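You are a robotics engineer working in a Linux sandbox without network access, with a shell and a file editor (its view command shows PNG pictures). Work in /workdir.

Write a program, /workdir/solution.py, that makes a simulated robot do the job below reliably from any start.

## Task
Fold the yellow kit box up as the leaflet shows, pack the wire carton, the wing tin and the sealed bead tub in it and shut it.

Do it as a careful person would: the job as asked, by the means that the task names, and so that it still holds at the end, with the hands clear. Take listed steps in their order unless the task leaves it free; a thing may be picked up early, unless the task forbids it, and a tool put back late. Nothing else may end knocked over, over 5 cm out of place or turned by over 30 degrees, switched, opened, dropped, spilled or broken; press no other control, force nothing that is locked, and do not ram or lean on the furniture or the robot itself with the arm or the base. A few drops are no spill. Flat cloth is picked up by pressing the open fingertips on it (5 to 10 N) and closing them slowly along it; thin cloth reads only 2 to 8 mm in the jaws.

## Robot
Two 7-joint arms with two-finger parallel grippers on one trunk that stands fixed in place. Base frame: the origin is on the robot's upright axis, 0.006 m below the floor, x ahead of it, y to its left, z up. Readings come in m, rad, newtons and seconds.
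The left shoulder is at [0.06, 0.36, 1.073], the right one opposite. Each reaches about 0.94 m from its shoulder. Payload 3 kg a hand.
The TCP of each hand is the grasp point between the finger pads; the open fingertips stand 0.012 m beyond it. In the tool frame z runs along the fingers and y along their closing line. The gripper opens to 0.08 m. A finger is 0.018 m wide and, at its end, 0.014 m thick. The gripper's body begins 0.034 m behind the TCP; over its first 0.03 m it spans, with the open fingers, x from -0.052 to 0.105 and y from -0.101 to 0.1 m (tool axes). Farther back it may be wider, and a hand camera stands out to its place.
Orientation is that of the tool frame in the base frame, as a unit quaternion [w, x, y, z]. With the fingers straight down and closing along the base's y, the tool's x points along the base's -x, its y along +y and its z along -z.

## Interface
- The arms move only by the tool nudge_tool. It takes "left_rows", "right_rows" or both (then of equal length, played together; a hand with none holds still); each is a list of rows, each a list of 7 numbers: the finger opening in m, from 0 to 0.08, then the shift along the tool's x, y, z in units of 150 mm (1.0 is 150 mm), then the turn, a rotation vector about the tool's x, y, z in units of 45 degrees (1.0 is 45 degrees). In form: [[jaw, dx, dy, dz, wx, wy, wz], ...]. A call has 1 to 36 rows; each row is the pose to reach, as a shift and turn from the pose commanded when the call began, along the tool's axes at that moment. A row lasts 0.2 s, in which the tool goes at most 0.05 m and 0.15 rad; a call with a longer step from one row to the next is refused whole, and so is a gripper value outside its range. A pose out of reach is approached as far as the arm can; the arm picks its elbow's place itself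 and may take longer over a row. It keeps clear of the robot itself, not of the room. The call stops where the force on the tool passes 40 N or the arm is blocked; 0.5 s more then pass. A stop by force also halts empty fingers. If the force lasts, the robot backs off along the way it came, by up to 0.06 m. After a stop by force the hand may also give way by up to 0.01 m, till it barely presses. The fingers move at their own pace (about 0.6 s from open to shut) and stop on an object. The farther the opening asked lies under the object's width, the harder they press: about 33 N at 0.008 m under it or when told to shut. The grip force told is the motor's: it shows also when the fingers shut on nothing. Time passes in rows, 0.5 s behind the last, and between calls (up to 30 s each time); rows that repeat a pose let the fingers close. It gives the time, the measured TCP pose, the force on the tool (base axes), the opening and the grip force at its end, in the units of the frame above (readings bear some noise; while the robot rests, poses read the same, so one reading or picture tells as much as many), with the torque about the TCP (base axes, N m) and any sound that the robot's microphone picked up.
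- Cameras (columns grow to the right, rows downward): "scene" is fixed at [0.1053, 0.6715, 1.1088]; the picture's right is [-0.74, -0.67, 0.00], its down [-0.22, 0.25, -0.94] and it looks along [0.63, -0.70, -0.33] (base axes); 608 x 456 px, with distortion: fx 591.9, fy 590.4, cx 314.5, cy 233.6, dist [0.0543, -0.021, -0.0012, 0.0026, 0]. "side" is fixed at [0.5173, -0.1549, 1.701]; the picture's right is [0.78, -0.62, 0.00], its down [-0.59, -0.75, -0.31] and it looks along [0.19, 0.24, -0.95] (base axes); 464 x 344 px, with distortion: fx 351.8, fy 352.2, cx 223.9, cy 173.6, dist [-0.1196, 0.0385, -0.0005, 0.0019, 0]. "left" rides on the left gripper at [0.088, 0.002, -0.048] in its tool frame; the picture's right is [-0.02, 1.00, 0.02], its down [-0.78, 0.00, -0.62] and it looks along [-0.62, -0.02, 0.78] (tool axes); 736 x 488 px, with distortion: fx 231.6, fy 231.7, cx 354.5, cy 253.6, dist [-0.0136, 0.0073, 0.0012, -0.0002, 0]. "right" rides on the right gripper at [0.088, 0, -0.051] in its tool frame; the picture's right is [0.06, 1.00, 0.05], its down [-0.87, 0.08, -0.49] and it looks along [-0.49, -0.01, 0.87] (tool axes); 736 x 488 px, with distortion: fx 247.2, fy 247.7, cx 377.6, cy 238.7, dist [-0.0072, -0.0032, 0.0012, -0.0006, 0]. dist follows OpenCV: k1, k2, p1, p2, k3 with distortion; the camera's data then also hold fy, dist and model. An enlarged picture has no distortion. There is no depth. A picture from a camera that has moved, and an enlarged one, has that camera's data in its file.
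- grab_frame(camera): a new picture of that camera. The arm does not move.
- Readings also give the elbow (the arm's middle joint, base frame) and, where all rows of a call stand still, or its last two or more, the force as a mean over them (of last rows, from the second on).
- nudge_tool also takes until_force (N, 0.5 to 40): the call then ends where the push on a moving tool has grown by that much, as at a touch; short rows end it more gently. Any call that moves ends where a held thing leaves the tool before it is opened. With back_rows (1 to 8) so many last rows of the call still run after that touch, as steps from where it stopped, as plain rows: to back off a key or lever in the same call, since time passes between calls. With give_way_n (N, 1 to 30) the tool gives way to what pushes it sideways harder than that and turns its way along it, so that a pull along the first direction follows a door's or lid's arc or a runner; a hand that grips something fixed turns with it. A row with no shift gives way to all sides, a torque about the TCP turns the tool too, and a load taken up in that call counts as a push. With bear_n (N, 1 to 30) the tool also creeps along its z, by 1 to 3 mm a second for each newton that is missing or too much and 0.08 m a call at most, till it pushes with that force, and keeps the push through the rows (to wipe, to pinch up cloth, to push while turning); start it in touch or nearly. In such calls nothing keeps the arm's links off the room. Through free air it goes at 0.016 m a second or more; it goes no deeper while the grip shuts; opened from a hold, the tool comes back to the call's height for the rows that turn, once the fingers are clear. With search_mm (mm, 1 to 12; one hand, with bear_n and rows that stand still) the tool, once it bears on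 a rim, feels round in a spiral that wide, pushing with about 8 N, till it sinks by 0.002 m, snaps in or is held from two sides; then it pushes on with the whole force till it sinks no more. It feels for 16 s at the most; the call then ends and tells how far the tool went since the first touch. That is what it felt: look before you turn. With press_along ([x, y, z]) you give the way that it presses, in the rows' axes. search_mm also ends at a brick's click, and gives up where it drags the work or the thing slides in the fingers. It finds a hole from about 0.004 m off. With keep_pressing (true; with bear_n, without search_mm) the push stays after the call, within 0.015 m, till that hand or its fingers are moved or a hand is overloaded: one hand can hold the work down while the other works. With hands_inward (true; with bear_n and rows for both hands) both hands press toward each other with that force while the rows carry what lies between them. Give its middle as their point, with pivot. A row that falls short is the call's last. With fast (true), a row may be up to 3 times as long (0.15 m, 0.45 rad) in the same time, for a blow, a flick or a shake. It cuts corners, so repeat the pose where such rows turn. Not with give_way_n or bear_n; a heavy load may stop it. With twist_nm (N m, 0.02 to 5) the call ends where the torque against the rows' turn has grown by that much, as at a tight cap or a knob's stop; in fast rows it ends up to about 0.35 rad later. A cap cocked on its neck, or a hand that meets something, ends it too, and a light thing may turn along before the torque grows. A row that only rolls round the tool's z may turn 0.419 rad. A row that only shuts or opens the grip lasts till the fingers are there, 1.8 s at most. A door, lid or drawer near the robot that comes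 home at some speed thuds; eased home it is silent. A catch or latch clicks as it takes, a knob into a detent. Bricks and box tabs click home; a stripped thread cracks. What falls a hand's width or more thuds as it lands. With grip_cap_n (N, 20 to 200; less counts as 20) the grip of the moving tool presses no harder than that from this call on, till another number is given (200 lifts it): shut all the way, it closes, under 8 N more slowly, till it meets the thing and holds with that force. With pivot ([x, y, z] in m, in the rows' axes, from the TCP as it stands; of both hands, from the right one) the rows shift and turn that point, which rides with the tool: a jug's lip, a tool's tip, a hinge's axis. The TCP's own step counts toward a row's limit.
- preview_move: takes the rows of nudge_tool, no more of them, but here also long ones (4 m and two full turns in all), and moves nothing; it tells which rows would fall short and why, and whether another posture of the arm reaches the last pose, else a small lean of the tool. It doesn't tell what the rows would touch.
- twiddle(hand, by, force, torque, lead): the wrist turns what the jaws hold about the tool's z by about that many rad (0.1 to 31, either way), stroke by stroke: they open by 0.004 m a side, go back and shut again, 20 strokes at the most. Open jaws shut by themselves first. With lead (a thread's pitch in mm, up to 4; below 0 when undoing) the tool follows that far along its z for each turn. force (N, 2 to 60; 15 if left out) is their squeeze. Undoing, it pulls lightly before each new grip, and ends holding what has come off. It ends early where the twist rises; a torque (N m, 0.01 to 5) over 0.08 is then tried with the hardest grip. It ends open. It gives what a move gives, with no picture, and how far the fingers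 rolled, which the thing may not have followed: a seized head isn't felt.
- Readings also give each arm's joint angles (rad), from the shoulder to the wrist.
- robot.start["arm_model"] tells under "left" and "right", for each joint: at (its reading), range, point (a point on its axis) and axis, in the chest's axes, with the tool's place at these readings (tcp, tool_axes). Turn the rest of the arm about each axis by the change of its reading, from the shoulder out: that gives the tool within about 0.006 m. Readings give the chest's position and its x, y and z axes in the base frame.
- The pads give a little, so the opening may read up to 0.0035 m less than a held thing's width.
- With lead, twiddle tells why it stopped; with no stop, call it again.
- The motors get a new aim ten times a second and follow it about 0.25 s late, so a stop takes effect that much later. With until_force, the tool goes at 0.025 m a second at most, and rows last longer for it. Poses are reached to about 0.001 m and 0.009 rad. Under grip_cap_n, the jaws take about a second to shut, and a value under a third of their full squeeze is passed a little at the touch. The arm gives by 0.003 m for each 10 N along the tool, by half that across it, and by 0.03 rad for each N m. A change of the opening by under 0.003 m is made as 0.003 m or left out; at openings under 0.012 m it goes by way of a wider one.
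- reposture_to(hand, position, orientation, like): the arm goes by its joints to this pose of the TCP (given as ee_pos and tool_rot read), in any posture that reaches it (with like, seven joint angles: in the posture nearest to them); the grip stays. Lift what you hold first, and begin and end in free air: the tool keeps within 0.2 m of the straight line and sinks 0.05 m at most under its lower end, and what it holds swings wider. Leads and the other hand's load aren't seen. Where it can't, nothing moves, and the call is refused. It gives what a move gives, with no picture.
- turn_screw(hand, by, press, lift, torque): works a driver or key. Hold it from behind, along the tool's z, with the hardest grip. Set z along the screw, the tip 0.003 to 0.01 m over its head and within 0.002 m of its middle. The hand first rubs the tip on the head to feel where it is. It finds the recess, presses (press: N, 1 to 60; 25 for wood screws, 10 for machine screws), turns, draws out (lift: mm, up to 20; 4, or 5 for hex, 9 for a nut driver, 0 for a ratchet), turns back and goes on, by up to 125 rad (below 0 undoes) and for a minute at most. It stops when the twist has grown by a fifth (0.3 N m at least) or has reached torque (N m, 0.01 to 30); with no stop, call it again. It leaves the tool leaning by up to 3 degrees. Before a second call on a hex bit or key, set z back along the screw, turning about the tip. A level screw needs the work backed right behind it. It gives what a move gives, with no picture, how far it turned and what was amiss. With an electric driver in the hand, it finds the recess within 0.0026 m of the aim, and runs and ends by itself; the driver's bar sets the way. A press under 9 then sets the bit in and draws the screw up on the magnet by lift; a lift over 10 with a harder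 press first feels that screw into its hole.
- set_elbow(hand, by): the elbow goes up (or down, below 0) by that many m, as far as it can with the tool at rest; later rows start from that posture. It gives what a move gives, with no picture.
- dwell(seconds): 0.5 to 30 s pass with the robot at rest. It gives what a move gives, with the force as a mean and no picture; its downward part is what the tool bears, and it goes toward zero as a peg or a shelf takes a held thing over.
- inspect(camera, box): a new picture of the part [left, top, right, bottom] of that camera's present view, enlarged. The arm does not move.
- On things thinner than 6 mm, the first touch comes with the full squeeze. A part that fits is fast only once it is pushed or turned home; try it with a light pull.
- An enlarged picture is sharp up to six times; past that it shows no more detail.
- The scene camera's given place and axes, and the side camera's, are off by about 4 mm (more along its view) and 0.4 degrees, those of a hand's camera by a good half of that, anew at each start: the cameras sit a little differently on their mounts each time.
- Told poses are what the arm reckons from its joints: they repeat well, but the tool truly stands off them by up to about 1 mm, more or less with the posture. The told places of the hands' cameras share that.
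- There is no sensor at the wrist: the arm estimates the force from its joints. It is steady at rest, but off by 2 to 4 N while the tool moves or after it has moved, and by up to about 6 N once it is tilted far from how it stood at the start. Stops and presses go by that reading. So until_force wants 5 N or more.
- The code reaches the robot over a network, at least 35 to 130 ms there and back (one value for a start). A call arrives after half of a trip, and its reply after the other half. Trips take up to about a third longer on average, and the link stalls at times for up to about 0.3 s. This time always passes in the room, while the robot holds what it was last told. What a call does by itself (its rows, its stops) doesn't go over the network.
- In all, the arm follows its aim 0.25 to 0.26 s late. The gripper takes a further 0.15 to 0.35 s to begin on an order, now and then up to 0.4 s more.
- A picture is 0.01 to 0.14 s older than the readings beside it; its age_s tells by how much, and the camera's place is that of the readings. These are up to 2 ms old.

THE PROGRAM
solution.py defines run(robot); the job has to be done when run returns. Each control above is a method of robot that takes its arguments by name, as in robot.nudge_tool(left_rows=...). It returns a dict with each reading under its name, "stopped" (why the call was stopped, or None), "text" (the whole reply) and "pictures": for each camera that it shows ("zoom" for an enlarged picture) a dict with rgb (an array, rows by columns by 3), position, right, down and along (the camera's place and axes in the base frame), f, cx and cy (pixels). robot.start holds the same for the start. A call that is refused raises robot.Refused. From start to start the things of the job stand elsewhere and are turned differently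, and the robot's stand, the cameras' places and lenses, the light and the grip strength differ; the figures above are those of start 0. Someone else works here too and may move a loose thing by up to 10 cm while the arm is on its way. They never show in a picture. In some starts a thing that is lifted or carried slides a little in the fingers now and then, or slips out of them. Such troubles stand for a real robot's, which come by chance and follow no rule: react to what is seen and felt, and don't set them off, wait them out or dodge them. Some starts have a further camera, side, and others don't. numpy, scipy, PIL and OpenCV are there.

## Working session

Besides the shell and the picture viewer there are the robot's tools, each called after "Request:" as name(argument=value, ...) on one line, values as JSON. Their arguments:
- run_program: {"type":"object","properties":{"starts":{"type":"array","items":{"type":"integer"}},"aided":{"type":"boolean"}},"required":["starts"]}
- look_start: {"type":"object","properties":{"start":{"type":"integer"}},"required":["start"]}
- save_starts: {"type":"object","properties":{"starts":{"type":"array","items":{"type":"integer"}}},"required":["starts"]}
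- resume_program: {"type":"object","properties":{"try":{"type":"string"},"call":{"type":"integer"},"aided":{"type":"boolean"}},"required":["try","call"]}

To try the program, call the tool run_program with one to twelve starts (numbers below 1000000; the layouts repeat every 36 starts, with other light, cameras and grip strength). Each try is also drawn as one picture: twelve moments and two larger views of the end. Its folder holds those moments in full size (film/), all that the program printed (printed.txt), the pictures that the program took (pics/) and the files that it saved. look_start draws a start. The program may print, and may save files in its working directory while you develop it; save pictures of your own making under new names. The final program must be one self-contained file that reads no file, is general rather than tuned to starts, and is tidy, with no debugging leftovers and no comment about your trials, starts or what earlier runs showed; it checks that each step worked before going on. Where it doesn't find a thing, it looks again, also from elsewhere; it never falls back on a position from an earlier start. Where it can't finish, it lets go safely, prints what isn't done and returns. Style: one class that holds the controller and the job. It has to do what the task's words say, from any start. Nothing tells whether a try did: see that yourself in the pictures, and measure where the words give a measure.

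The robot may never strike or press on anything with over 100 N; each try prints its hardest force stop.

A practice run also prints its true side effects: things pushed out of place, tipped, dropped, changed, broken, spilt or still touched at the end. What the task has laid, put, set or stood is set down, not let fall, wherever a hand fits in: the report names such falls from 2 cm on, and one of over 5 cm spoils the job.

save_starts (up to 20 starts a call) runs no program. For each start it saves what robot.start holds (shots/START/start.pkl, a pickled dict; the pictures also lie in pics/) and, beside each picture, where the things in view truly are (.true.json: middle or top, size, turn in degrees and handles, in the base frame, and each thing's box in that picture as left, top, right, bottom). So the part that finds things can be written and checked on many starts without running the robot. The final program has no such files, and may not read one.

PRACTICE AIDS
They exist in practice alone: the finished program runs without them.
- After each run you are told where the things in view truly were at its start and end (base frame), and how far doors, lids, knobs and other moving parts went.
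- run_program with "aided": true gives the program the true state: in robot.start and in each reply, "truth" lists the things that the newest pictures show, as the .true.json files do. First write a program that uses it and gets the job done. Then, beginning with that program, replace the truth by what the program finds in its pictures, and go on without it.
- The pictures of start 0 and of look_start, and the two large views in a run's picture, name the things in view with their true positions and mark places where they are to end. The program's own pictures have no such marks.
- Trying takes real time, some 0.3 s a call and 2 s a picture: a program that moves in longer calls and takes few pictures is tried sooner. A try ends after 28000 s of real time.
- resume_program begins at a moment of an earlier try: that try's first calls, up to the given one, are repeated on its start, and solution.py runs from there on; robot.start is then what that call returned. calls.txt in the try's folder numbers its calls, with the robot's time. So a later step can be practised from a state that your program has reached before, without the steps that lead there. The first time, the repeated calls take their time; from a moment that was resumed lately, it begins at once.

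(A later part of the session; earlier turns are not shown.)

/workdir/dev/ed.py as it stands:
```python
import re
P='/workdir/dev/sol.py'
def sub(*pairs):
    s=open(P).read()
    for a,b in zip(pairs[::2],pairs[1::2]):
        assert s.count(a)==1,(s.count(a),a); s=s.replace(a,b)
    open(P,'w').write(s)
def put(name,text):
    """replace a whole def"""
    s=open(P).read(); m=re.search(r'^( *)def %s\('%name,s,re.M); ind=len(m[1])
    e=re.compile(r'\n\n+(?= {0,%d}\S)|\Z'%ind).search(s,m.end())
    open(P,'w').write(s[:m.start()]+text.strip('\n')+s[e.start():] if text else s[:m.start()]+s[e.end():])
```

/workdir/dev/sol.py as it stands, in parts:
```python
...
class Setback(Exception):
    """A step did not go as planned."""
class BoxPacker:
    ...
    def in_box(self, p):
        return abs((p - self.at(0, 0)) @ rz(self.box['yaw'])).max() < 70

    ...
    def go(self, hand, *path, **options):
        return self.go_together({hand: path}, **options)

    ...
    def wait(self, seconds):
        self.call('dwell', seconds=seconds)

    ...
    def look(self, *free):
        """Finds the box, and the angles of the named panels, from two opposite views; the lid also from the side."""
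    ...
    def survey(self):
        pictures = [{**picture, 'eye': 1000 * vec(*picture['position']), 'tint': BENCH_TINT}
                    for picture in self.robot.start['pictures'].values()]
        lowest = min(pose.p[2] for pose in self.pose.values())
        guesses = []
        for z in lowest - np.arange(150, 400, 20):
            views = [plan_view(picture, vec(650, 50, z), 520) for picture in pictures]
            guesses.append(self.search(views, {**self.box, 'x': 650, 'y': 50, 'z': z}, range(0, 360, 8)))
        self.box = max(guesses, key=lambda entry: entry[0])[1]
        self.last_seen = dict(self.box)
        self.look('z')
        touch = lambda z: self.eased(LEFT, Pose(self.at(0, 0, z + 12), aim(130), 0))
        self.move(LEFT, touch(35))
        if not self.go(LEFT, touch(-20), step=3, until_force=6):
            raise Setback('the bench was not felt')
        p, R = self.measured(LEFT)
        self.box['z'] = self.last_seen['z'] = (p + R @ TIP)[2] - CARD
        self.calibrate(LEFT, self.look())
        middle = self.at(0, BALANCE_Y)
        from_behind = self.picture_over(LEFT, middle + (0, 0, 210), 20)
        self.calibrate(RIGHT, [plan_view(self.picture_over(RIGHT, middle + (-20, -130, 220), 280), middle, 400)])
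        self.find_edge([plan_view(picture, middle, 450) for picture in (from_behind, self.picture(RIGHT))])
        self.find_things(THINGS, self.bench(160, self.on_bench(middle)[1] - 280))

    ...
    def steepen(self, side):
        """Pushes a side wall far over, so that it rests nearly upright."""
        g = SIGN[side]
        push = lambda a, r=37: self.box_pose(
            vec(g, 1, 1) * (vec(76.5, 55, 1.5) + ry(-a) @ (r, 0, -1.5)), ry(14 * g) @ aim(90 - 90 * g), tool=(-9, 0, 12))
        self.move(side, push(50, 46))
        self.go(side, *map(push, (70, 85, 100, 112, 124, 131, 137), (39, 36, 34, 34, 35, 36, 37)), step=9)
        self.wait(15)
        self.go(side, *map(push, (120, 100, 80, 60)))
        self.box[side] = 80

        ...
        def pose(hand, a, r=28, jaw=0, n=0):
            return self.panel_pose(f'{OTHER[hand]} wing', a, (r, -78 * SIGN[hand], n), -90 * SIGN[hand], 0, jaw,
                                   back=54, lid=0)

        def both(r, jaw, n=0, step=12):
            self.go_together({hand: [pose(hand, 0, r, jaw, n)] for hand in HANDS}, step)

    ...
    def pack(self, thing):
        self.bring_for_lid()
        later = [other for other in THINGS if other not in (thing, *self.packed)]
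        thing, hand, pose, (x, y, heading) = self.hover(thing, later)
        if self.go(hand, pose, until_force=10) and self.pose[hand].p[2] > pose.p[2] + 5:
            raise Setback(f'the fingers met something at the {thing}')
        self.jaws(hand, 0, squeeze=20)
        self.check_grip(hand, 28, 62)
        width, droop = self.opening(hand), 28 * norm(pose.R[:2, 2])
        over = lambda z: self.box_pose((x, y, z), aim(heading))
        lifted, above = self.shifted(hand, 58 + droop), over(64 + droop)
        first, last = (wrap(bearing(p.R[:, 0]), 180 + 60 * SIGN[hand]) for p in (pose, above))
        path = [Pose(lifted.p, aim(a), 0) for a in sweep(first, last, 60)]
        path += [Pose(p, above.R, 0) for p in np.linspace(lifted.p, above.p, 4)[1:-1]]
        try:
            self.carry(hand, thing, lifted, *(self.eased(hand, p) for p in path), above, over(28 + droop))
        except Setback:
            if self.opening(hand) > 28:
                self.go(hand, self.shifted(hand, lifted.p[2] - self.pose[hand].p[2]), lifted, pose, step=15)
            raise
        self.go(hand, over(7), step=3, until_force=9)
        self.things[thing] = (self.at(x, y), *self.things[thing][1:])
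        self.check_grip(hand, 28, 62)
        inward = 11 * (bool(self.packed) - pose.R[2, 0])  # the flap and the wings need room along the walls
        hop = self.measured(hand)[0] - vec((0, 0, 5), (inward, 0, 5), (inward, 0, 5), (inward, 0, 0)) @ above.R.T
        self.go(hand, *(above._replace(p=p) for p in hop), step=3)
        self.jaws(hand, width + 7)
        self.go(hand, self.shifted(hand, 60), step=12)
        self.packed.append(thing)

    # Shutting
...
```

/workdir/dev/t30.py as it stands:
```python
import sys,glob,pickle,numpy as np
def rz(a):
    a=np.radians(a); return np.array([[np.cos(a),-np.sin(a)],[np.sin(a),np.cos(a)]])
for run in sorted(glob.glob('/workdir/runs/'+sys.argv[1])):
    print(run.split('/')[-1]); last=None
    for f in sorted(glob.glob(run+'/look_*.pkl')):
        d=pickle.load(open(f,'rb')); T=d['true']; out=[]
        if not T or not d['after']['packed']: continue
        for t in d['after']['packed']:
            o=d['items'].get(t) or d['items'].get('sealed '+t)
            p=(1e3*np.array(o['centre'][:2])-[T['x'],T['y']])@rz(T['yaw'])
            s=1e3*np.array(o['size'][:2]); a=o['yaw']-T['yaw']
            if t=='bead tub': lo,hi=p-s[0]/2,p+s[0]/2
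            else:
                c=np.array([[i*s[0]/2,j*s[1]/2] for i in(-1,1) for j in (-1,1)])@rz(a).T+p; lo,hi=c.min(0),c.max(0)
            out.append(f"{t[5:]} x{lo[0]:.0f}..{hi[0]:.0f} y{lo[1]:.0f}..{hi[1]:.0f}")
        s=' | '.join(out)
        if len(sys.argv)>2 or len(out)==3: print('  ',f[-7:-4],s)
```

```bash
cd /workdir && python3 dev/t30.py '085*' | awk '/start/{if(l)print p; print; l=0; next} {if(!l)print; l++; p=$0} END{print p}'; dev/A '085*' | grep -v -E 'held thing left|^ [0-9]+ (look|spot)' | head -40; cat runs/085*/printed.txt; grep -h -E 'look.* lw=' runs/085*/log.txt | sed -E 's/.*(lw=.*)/\1/' | tr '\n' ';'; echo; grep -E 'fold_wings:(79|80)' runs/085_start234/full.txt | sed -E 's/stopped in row ([0-9]+) \([a-z]+ hand\): /row \1 /;s/; the comm.*one//' | cut -c1-110
```

```text
085_start217
   539 carton x-4..44 y10..58 | tin x12..45 y-41..7 | tub x-50..-6 y-25..19
   666 carton x-6..44 y6..56 | tin x10..44 y-46..3 | tub x-48..-4 y-28..16
085_start218
   435 carton x-2..43 y11..56 | tin x8..45 y-43..10 | tub x-51..-10 y-24..17
   545 carton x-2..43 y9..54 | tin x9..46 y-47..6 | tub x-46..-5 y-31..10
085_start225
   451 carton x-0..44 y11..55 | tin x-12..43 y-43..-5 | tub x-51..-11 y-23..17
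   559 carton x-3..42 y7..51 | tin x-14..42 y-50..-10 | tub x-53..-13 y-30..10
085_start227
   433 carton x0..44 y12..56 | tin x8..45 y-43..11 | tub x-50..-10 y-21..19
   542 carton x-2..43 y6..51 | tin x4..43 y-50..5 | tub x-51..-11 y-27..13
085_start229
   446 carton x1..45 y12..56 | tin x8..46 y-43..11 | tub x-49..-10 y-22..17
   575 carton x1..46 y9..54 | tin x9..47 y-48..6 | tub x-43..-4 y-31..8
085_start234
   446 carton x1..44 y12..55 | tin x-12..44 y-43..-4 | tub x-53..-12 y-22..19
   558 carton x-2..42 y8..51 | tin x-9..46 y-48..-10 | tub x-51..-10 y-29..12
# 085_start217
END 666 t=1315
# 085_start218
END 545 t=1095
# 085_start225
 ! 345 pack:921 hover r F2 o0.0 e5 touch
END 559 t=1137
# 085_start227
END 542 t=1106
# 085_start229
END 575 t=1204
# 085_start234
 ! 345 pack:921 hover r F3 o0.0 e5 touch
END 558 t=1134
lw=93/94 rw=91/93;lw=98/95 rw=94/92;lw=94/95 rw=97/97;lw=93/96 rw=97/98;lw=99/95 rw=94/92;lw=88/90 rw=97/96;
459 fold_wings:791 crease l F2 o2.8 g38 e1  rw=101
460 fold_wings:791 crease   
461 fold_wings:791 crease l F0 o2.8 g38 e0  rw=58
462 fold_wings:792 jaws l F2 o39.7 e0  
463 fold_wings:793 go l F3 o39.7 e1  
464 fold_wings:794 go l F5 o40.0 e2  li=5 rw=112
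465 fold_wings:795 go l F4 o30.1 e1  
466 fold_wings:796 go l F4 o30.1 e1  rw=134
467 fold_wings:798 go l F3 o20.8 e0  rw=148
468 fold_wings:798 go l F4 o15.2 e1  rw=158
469 fold_wings:798 go l F2 o15.5 e1  
470 fold_wings:791 crease r F4 o2.8 g37 e0  li=2 lw=101
471 fold_wings:791 crease   
472 fold_wings:791 crease r F4 o2.8 g38 e1  lw=58 rw=160
473 fold_wings:792 jaws r F3 o39.7 e0 row 1 the held thing left the tool 
474 fold_wings:792 jaws r F3 o39.7 e0  
475 fold_wings:793 go r F1 o39.7 e1  
476 fold_wings:794 go r F5 o40.0 e1  ya=63 lw=99
477 fold_wings:795 go r F3 o30.1 e2  
478 fold_wings:796 go r F4 o30.1 e2  x=635 y=18 ya=67 lw=130
479 fold_wings:798 go r F2 o20.5 e1  lw=141
480 fold_wings:798 go r F1 o15.8 e1 row 2 the held thing left the tool lw=152
481 fold_wings:798 go r F1 o6.8 g4 e1 row 1 the held thing left the tool lw=170
482 fold_wings:798 go r F1 o15.5 e1  lw=152
483 fold_wings:798 go r F0 o15.5 e1 row 3 the held thing left the tool lw=158
484 fold_wings:798 go r F2 o15.5 e1  
485 fold_wings:799 wait   
486 fold_wings:800 both l F3 o15.2 e3 r F2 o15.5 e1  x=638 y=27 lw=133
487 fold_wings:801 both l F1 o28.5 e4 r F1 o28.5 e0  x=641 lw=118 rw=136
488 fold_wings:802 both l F2 o70.1 e3 r F2 o70.4 e0  ba=42 lw=90 rw=96
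489 fold_wings:803 both l F3 o70.1 e3 r F3 o70.4 e1  
```

```bash
cd /workdir/dev && python3 - <<'EOF'
from ed import *
sub('''above, over(28 + droop))
        except Setback:''','''above, over(28 + droop))
            self.go(hand, over(7), step=3, until_force=9)
            if self.pose[hand].p[2] > over(17 + droop).p[2]:
                raise Setback(f'the {thing} does not reach the floor of the box')
        except Setback:''','''            raise
        self.go(hand, over(7), step=3, until_force=9)
''','''            raise
''','''        self.packed.append(thing)
''','''        self.look()
        if self.in_box(self.things[thing][0]):
            self.packed.append(thing)
''','''        self.wait(15)
        both(-17, 15, 6, 4)''','''        self.wait(22)
        both(-17, 15, 6, 4)''')
EOF
grep -h -E 'pack:9[0-9]+ go' ../runs/08[345]*/full.txt | grep -E 'g[0-9]+ e([5-9]|[0-9][0-9])' | cut -c1-40 | sed -E 's/.* (e[0-9]+).*/\1/' | sort | uniq -c | tr '\n' ' '; awk 'length>120{print FILENAME":"FNR": "length}' sol.py | tr '\n' ' '; awk 'length>120' sol.py; grep -n "\.light\|\.axes" sol.py; python3 -m pyflakes sol.py 2>&1 | head
```

```text
      1 e7 sol.py:459: 121 sol.py:465: 126 sol.py:471: 124 sol.py:499: 123 sol.py:515: 128 sol.py:633: 123 sol.py:697: 121 sol.py:731: 123 sol.py:757: 123 sol.py:858: 125 sol.py:860: 123 sol.py:876: 137 sol.py:966: 123 sol.py:1034: 125             cover = np.concatenate([card_evidence(view)[(silhouette(view, self.box) & view.seen) > 0] for view in views])
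            views.append(plan_view(self.picture_over(LEFT, self.at(130, -20, 115), self.box['yaw']), middle + WALL * UP, 400))
        """Learns from views of the known blank how a hand's camera sits on its mount and what colour it gives the bench."""
        """The middle, turn and size of each of the three things that the picture shows whole, on the bench or the card."""
                            and ground[around].mean() > .5 and cv2.contourArea(cv2.convexHull(contour)) > .72 * np.prod(sides)):
            stops = [(first + k * (pivot - first), start + k * turn, 2) for k in np.linspace(0, 1, int(abs(turn) / 5) + 2)]
            vec(g, 1, 1) * (vec(76.5, 55, 1.5) + ry(-a) @ (r, 0, -1.5)), ry(14 * g) @ aim(90 - 90 * g), tool=(-9, 0, 12))
        self.go(RIGHT, *(finger(-27, z) for z in (42, 42, 50, 50) * 3 + (42,)), step=5)  # rocking lets the ears slip under
        """Lifts the back wall by the lid's flap, then folds the flap. The flap keeps its spring: it holds the lid shut."""
            cost = self.clash(hand, pose, height) + 10 * max(0, self.overreach(hand, self.box_pose((x, y, 8), aim(heading))))
            cost += 3 * (hand == LEFT) + 30 * sum(norm(old.p - pose.p) < 15 and norm(old.R - R) < .6 for old in self.tried)
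            yield Plan(SLIDE_COST + min(cost, 100) + clash + lean / 2 + abs(camera) / 60 + 10 * (hand == LEFT), hand, pose, None, stroke)
        """The left hand swings the lid over until its wings are in. The right one holds the box down as long as it can."""
        yield 'shut the lid', self.shut, ('back', 'lid', 'flap'), lambda: self.lid_gap < 4 and box('back') + box('lid') > 176
475:            shifts.append((self.at(0, 0) - [box[axis] for axis in 'xyz']) @ view.axes)
python3.13: No module named pyflakes
```

```bash
cd /workdir && sed -n 1,380p dev/sol.py
```

```text
"""Folds the yellow kit box, packs three things in it and shuts it.

Lengths are in mm and angles in degrees. The box frame has its origin under the middle of the floor
panel, x toward the right side wall and y toward the lid. The bench frame has u behind the bench's
front edge and v along it, to the left. Flat panels are gripped where they overhang that edge.
"""
import re
from collections import namedtuple
from contextlib import suppress
from itertools import product

import cv2
import numpy as np
from numpy.linalg import norm
from scipy.optimize import least_squares
from scipy.spatial.transform import Rotation

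Pose = namedtuple('Pose', 'p R jaw')
View = namedtuple('View', 'eye axes corner red yellow light seen')
Plan = namedtuple('Plan', 'cost hand pose slot stroke')

LEFT, RIGHT = HANDS = 'left', 'right'
OTHER = {LEFT: RIGHT, RIGHT: LEFT}
SIGN = {LEFT: -1, RIGHT: 1}
CARTON, TIN, TUB = THINGS = 'wire carton', 'wing tin', 'bead tub'
PATCHES = {CARTON: ((46, 46), 1, 18.5), TIN: ((52, 36), 2, 17.5), TUB: ((32, 32), 21, 21)}  # size, from and to height
CARD, WALL, THING_HEIGHT, CLUTTER_HEIGHT = 3, 48, 22, 60
BALANCE_Y, GYRATION = 51, 190
REACH = 700
SLIDE_COST = 60
BENCH_TINT = -.15, .2
VANTAGES = (-40, 0, 10), (0, -110, 80), (0, 0, 150), (-40, -120, 10), (-40, 120, 10), (0, 300, 60), (0, 500, 60)
UP = np.array([0., 0., 1.])
TCP, TIP = (0, 0, 0), (0, 0, 12)
HAND_HULL = np.array([(x, k * y, z) for k in np.linspace(-1, 1, 15) for x, y, z in (
    (0, 101, -34), (20, 101, -34), (-20, 101, -34), (31, 101, -60), (-31, 101, -60),
    (-52, 18, -34), (-52, 18, -64), (75, 22, -40), (105, 22, -40), (105, 22, -64))])


def symmetric(*points):
    return [(r, k * t) for r, t in points for k in (1, -1)]


def blank_panels():
    """Each panel's parent, direction from it, distance of its crease, and outline (outward, along the crease)."""
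    panels = {
        'floor': (None, 0, 0, symmetric((-76.5, 71.7), (76.5, 71.7))),
        'front': ('floor', -90, 71.7, symmetric((0, 78), (46.3, 78))),
        'top': ('front', 0, 46.3, symmetric((0, 76), (5.5, 76))),
        'inner': ('top', 0, 5.5, symmetric((0, 74), (44.3, 71), (46, 59))),
        'back': ('floor', 90, 71.7, symmetric((0, 76.5), (45, 76.5))),
        'lid': ('back', 0, 45, symmetric((0, 72.7), (133, 72.7))),
        'flap': ('lid', 0, 133, symmetric((0, 67), (36.6, 55.5)))}
    wing = (0, 6.3), (8, 7.8), (16, 13.3), (29, 31.3), (37.3, 46.3), (37.3, 111.8), (0, 125.8)
    for side, g in SIGN.items():
        panels[side] = ('floor', 90 - 90 * g, 76.5, symmetric((0, 68.7), (45, 68.7)))
        panels[f'{side} wing'] = ('lid', -90 * g, 72, [(r, g * t) for r, t in wing])
        for end, f, length in (('back', 1, 51.8), ('front', -1, 59.5)):
            ear = (0, 3.5), (length, 3.5), (length, 33.3), (length - 20, 43.3), (0, 43.3)
            panels[f'{side} {end} ear'] = (side, 90 * g * f, 68.5, [(r, -g * f * t) for r, t in ear])
    return panels


PANELS = blank_panels()
SLABS = {name: np.array([[(r, t, n) for r, t in panel[3]] for n in (-CARD / 2, CARD / 2)])
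         for name, panel in PANELS.items()}


def vec(*values):
    return np.array(values, float)


def sin(a):
    return np.sin(np.radians(a))


def cos(a):
    return np.cos(np.radians(a))


def bearing(v):
    return np.degrees(np.arctan2(v[1], v[0]))


def wrap(a, middle=0, period=360):
    return (a - middle + period / 2) % period - period / 2 + middle


def rx(a):
    return vec((1, 0, 0), (0, cos(a), -sin(a)), (0, sin(a), cos(a)))


def ry(a):
    return vec((cos(a), 0, sin(a)), (0, 1, 0), (-sin(a), 0, cos(a)))


def rz(a):
    return vec((cos(a), -sin(a), 0), (sin(a), cos(a), 0), (0, 0, 1))


def aim(camera, lean=0, toward=0):
    """Fingers down with the camera at a bearing, then the wrist leant toward another bearing."""
    return rz(toward) @ ry(lean) @ rz(camera - toward) @ np.diag([1., -1., -1.])


def sweep(start, end, step=7):
    return np.linspace(start, end, int(abs(end - start) / step) + 2)


def frame(panel, box):
    """Origin and axes of a panel in the base frame: x outward, y along its crease, z out of its inner face."""
    parent, direction, distance, _ = PANELS[panel]
    if parent is None:
        return vec(box['x'], box['y'], box['z'] + CARD / 2), rz(box['yaw'])
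    p, R = frame(parent, box)
    R = R @ rz(direction)
    return p + distance * R[:, 0], R @ ry(-box[panel])


def slabs(box):
    """The corners of every panel's outer and inner face, in the base frame."""
    for panel, slab in SLABS.items():
        p, R = frame(panel, box)
        yield p + slab @ R.T


def blur(image, sigma=1):
    return cv2.GaussianBlur(np.float32(image), (0, 0), sigma)


def plan_view(picture, middle, half):
    """The picture laid on the level plane through middle at 1 mm a pixel: columns along x, rows along y."""
    corner = middle - vec(half, half, 0)
    x, y = np.meshgrid(*[np.arange(2 * half, dtype='f')] * 2)
    ray = np.dstack([x, y, 0 * x]) + (corner - picture['eye']).astype('f')
    x, y, depth = (ray @ np.float32(picture[axis]) for axis in ('right', 'down', 'along'))
    x, y = x / np.maximum(depth, 1), y / np.maximum(depth, 1)
    rows, columns = picture['rgb'].shape[:2]
    f, cx, cy = picture['f'], picture['cx'], picture['cy']
    k1, k2, p1, p2, k3 = picture.get('dist', [0] * 5)
    r = np.minimum(x * x + y * y, (rows ** 2 + columns ** 2) / (2 * f) ** 2)
    gain = 1 + r * (k1 + r * (k2 + r * k3))
    column = cx + f * (x * gain + 2 * p1 * x * y + p2 * (r + 2 * x * x))
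    row = cy + picture.get('fy', f) * (y * gain + p1 * (r + 2 * y * y) + 2 * p2 * x * y)
    seen = (depth > 20) & (column > 0) & (column < columns - 1) & (row > 0) & (row < rows - 1)
    rgb = blur(picture['rgb'], .6)
    red, green, blue = np.log(cv2.remap(rgb, np.float32(column), np.float32(row), cv2.INTER_LINEAR).T + 6)
    red, yellow = (red - green).T - picture['tint'][0], (green - blue).T - picture['tint'][1]
    return View(picture['eye'], picture.get('axes'), corner, red, yellow, green.T, seen)


def project(view, points):
    ray = points - view.eye
    return (view.eye + ray * (view.corner[2] - view.eye[2]) / ray[:, 2:] - view.corner)[:, :2]


def silhouette(view, box):
    """Where the view shows the box's printed faces. The card's cut edges are dark and do not count."""
    mask = np.zeros(view.seen.shape, np.uint8)
    for outer, inner in slabs(box):
        face = inner if (view.eye - outer[0]) @ (inner[0] - outer[0]) > 0 else outer
        cv2.fillConvexPoly(mask, cv2.convexHull(np.int32(np.round(16 * project(view, face)))), 1, shift=4)
    return mask


def bare_bench(view):
    return view.seen & (abs(blur(view.red, 1.5)) < .13) & (abs(blur(view.yellow, 1.5)) < .2)


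def occupied(view):
    return cv2.morphologyEx(np.uint8(view.seen & ~bare_bench(view)), cv2.MORPH_OPEN, np.ones((7, 7)))


def card_evidence(view):
    """1 where the view shows yellow card, -1 where it shows something paler or redder, 0 where it shows nothing."""
    card = np.percentile(view.yellow[view.seen], 96)
    strong = view.seen & (view.yellow >= card - .3 * abs(card))
    hue = np.clip(np.median(view.red[strong]) / max(.1, np.median(view.yellow[strong])), .25, 1.1)
    yellow = view.yellow - 2 * np.maximum(0, blur(view.red - hue * np.maximum(view.yellow, 0)) - .07)
    return np.float32(np.clip((yellow - np.clip(.4 * card, .2, .5)) / .15, -1, 1) * view.seen)


def thing_mask(view, thing, strength):
    """The small patches of the carton's red, the tin's teal or the yellow of the tub's label, lettering included."""
    red, yellow = blur(view.red), blur(view.yellow)
    coloured = np.uint8(view.seen & {CARTON: (red > .3 * strength) & (yellow < red ** 2 - .1),
                                     TIN: (red < -.16 * strength) & (abs(yellow) < -red),
                                     TUB: (yellow > .15 * strength) & (yellow > .8 * red)}[thing])
    mask = 0 * coloured
    for outline in cv2.findContours(coloured, cv2.RETR_LIST, cv2.CHAIN_APPROX_NONE)[0]:
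        if -6000 < cv2.contourArea(outline, oriented=True) < 0:
            cv2.fillPoly(mask, [outline], 1)
    return mask


class Setback(Exception):
    """A step did not go as planned."""


class BoxPacker:
    def __init__(self, robot):
        self.robot = robot
        self.reading = robot.start
        self.pose = {hand: Pose(*self.measured(hand), 80) for hand in HANDS}
        self.mount = {hand: np.zeros(3) for hand in HANDS}
        self.tint = {hand: vec(*BENCH_TINT) for hand in HANDS}
        self.box = dict.fromkeys([*PANELS, 'x', 'y', 'z', 'yaw'], 0.)
        self.last_seen = dict(self.box)
        self.edge = self.edge_yaw = 0.
        self.things, self.packed, self.tried = {}, [], []
        self.clutter, self.lid_gap = -np.inf, np.inf
        self.clicks = 0

    # Frames

    def at(self, x, y, z=0):
        return vec(self.box['x'], self.box['y'], self.box['z']) + rz(self.box['yaw']) @ vec(x, y, z)

    def bench(self, u, v, z=0):
        return rz(self.edge_yaw) @ vec(self.edge + u, v, self.box['z'] + z)

    def on_bench(self, p):
        return (p - self.bench(0, 0)) @ rz(self.edge_yaw)[:, :2]

    def in_box(self, p):
        return abs((p - self.at(0, 0)) @ rz(self.box['yaw'])).max() < 70

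    def foot(self, thing):
        """Nine points of the bench under a thing."""
        place, turn, size = self.things[thing]
        return place + vec(*product((-.45, 0, .45), (-.45, 0, .45), [0])) * (*size, 0) @ rz(turn).T

    def box_pose(self, point, R, jaw=0, tool=TIP):
        """The pose that puts a point of the tool at a point of the box frame."""
        R = rz(self.box['yaw']) @ R
        return Pose(self.at(*point) - R @ tool, R, jaw)

    def panel_pose(self, panel, angle, point, camera, slant=0, jaw=0, **bends):
        """The pose that has a panel, folded to an angle, between the fingers."""
        p, R = frame(panel, {**self.box, **bends, panel: angle})
        return Pose(p + R @ point, R @ ry(90) @ aim(camera, slant, camera), jaw)

    # Arms

    def call(self, control, **arguments):
        try:
            reply = getattr(self.robot, control)(**arguments)
        except self.robot.Refused as refusal:
            raise Setback(f'{control} was refused: {refusal}')
        if 'left_ee_pos' in reply:
            self.reading = reply
        self.clicks += reply['text'].count('click')
        return reply

    def measured(self, hand):
        w, x, y, z = self.reading[f'{hand}_tool_rot']
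        return 1000 * vec(*self.reading[f'{hand}_ee_pos']), Rotation.from_quat([x, y, z, w]).as_matrix()

    def opening(self, hand):
        return 1000 * self.reading[f'{hand}_opening']

    def arm(self, hand):
        model = self.robot.start['arm_model'][hand]
        return model, 1000 * (vec(*model['point'], model['tcp']) + self.robot.start['chest position'])

    def overreach(self, hand, pose):
        wrist = (pose.p - 207 * pose.R[:, 2] - self.arm(hand)[1][0]) @ pose.R
        return np.hypot(norm(wrist[:2]) - 88, wrist[2]) - REACH

    def eased(self, hand, pose):
        """The pose leant about its fingertips toward the shoulder as far as the reach demands."""
        tip = pose.p + pose.R @ TIP
        toward = rz(bearing(self.arm(hand)[1][0] - tip))
        for lean in range(40):
            R = toward @ ry(lean) @ toward.T @ pose.R
            leant = Pose(tip - R @ TIP, R, pose.jaw)
            if self.overreach(hand, leant) < 0:
                break
        return leant

    def posture(self, hand, pose, elbow=0):
        """Joint angles for a pose, with the elbow swung outward by so many rad."""
        model, points = self.arm(hand)

        def miss(q):
            p, R = points[-1], vec(*model['tool_axes']).T
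            turns = Rotation.from_rotvec(vec(*model['axis']) * (q - model['at'])[:, None]).as_matrix()
            for turn, centre in zip(turns[::-1], points[-2::-1]):
                p, R = centre + turn @ (p - centre), turn @ R
            return np.r_[(p - pose.p) / 300, Rotation.from_matrix(pose.R @ R.T).as_rotvec(), .02 * (q[2] - elbow)]

        g, heading = SIGN[hand], bearing(pose.p - 207 * pose.R[:, 2] - points[0])
        roll, pitch, twist = Rotation.from_matrix(ry(-149) @ rz(-heading) @ pose.R).as_euler('ZYZ', degrees=True)
        guess = np.radians([g * heading, 17, 0, 132, g * roll, pitch, wrap(g * twist, -45)])
        low, high = vec(*model['range']).T
        return least_squares(miss, np.clip(guess, low + .1, high - .1), bounds=(low + .05, high - .05)).x

    def go(self, hand, *path, **options):
        return self.go_together({hand: path}, **options)

    def go_together(self, paths, step=30, **options):
        """Runs hands through equally many poses, step mm a row at most. Tells whether a touch or a loss ended it."""
        rows = {hand: [self.pose[hand]] for hand in paths}
        for goals in zip(*paths.values()):
            legs = [(row, row[-1], goal, Rotation.from_matrix(row[-1].R.T @ goal.R).as_rotvec())
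                    for row, goal in zip(rows.values(), goals)]
            count = 1 + int(max(max(norm(b.p - a.p) / step, norm(turn) / .14) for _, a, b, turn in legs))
            for row, a, b, turn in legs:
                row += [Pose(a.p + k * (b.p - a.p), a.R @ Rotation.from_rotvec(k * turn).as_matrix(), b.jaw)
                        for k in np.arange(1, count + 1) / count]
        if any(self.in_bench(pose) > self.in_bench(row[0]) + 1 for row in rows.values() for pose in row):
            raise Setback('the hand would hit the bench')
        for first in range(1, max(map(len, rows.values())), 36):
            for hand, row in rows.items():
                p, R, _ = self.pose[hand]
                options[f'{hand}_rows'] = [np.r_[
                    goal.jaw / 1000, (goal.p - p) @ R / 150,
                    Rotation.from_matrix(R.T @ goal.R).as_rotvec(degrees=True) / 45].tolist()
                    for goal in row[first:first + 36]]
                self.pose[hand] = row[first:first + 36][-1]
            reply = self.call('nudge_tool', **options)
            stop = reply['stopped'] or ('out of reach' if 'out of reach' in reply['text'] else '')
            if stop:
                for hand in rows:
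                    self.pose[hand] = Pose(*self.measured(hand), self.pose[hand].jaw)
                if 'held thing' in stop and all(self.pose[hand].jaw for hand in rows):  # card slid off open jaws
                    reached = first + int(re.search(r'row (\d+)|$', stop)[1] or 1) - 1
                    return self.go_together({hand: row[reached:] for hand, row in rows.items()}, step, **options)
                if 'held thing' in stop or 'until_force' in options and reply['stopped'] and 'limit' not in stop:
                    return True
                raise Setback(stop)
        return False

    def in_bench(self, pose):
        """How deep the hand's body would lie in the bench top."""
        hull = pose.p + HAND_HULL @ pose.R.T
        return max(0, np.minimum(self.box['z'] + 2 - hull[:, 2], self.on_bench(hull)[:, 0] + 4).max())

    def move(self, hand, pose, elbow=0):
        """Rises over the box's highest panel, swings over to a pose and comes straight down on it."""
        height = max(slab[..., 2].max() for slab in slabs(self.box)) + 62
        raised = lambda low: Pose(vec(*low.p[:2], max(low.p[2], height)), low.R, pose.jaw)
        if self.pose[hand].p[2] < height or self.pose[hand].jaw != pose.jaw:
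            self.go(hand, raised(self.pose[hand]), step=45)
        above = raised(pose)
        x, y, z, w = Rotation.from_matrix(pose.R).as_quat().tolist()
        reply = self.call('reposture_to', hand=hand, position=(above.p / 1000).tolist(), orientation=[w, x, y, z],
                          like=self.posture(hand, above, elbow).tolist())
        if reply['stopped']:
            self.pose[hand] = Pose(*self.measured(hand), pose.jaw)
            raise Setback(reply['stopped'])
        self.pose[hand] = above
        if above.p[2] > pose.p[2]:
            self.go(hand, pose, step=35)

    def shifted(self, hand, up=0, back=0):
        p, R, jaw = self.pose[hand]
        return Pose(p + up * UP - back * R[:, 2], R, jaw)

    def park(self, hand):
        spot = vec(500, self.box['y'] / 2 - 330 * SIGN[hand], self.box['z'] + 250)
        if norm(spot - self.pose[hand].p) > 70:
            self.move(hand, Pose(spot, aim(180 + 60 * SIGN[hand]), self.pose[hand].jaw))

    def wait(self, seconds):
        self.call('dwell', seconds=seconds)

    def jaws(self, hand, jaw, squeeze=200):
        self.go(hand, self.pose[hand]._replace(jaw=jaw), grip_cap_n=squeeze)

    def check_grip(self, hand, least=1.5, most=6):
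        if not least < self.opening(hand) < most:
            raise Setback(f'the {hand} hand has no proper grip: its jaws are {self.opening(hand):.1f} mm apart')

    def grip(self, hand, *approach, **way):
        self.move(hand, approach[0], **way)
        self.go(hand, *approach[1:], step=15)
        self.jaws(hand, 0)
        self.check_grip(hand)
```

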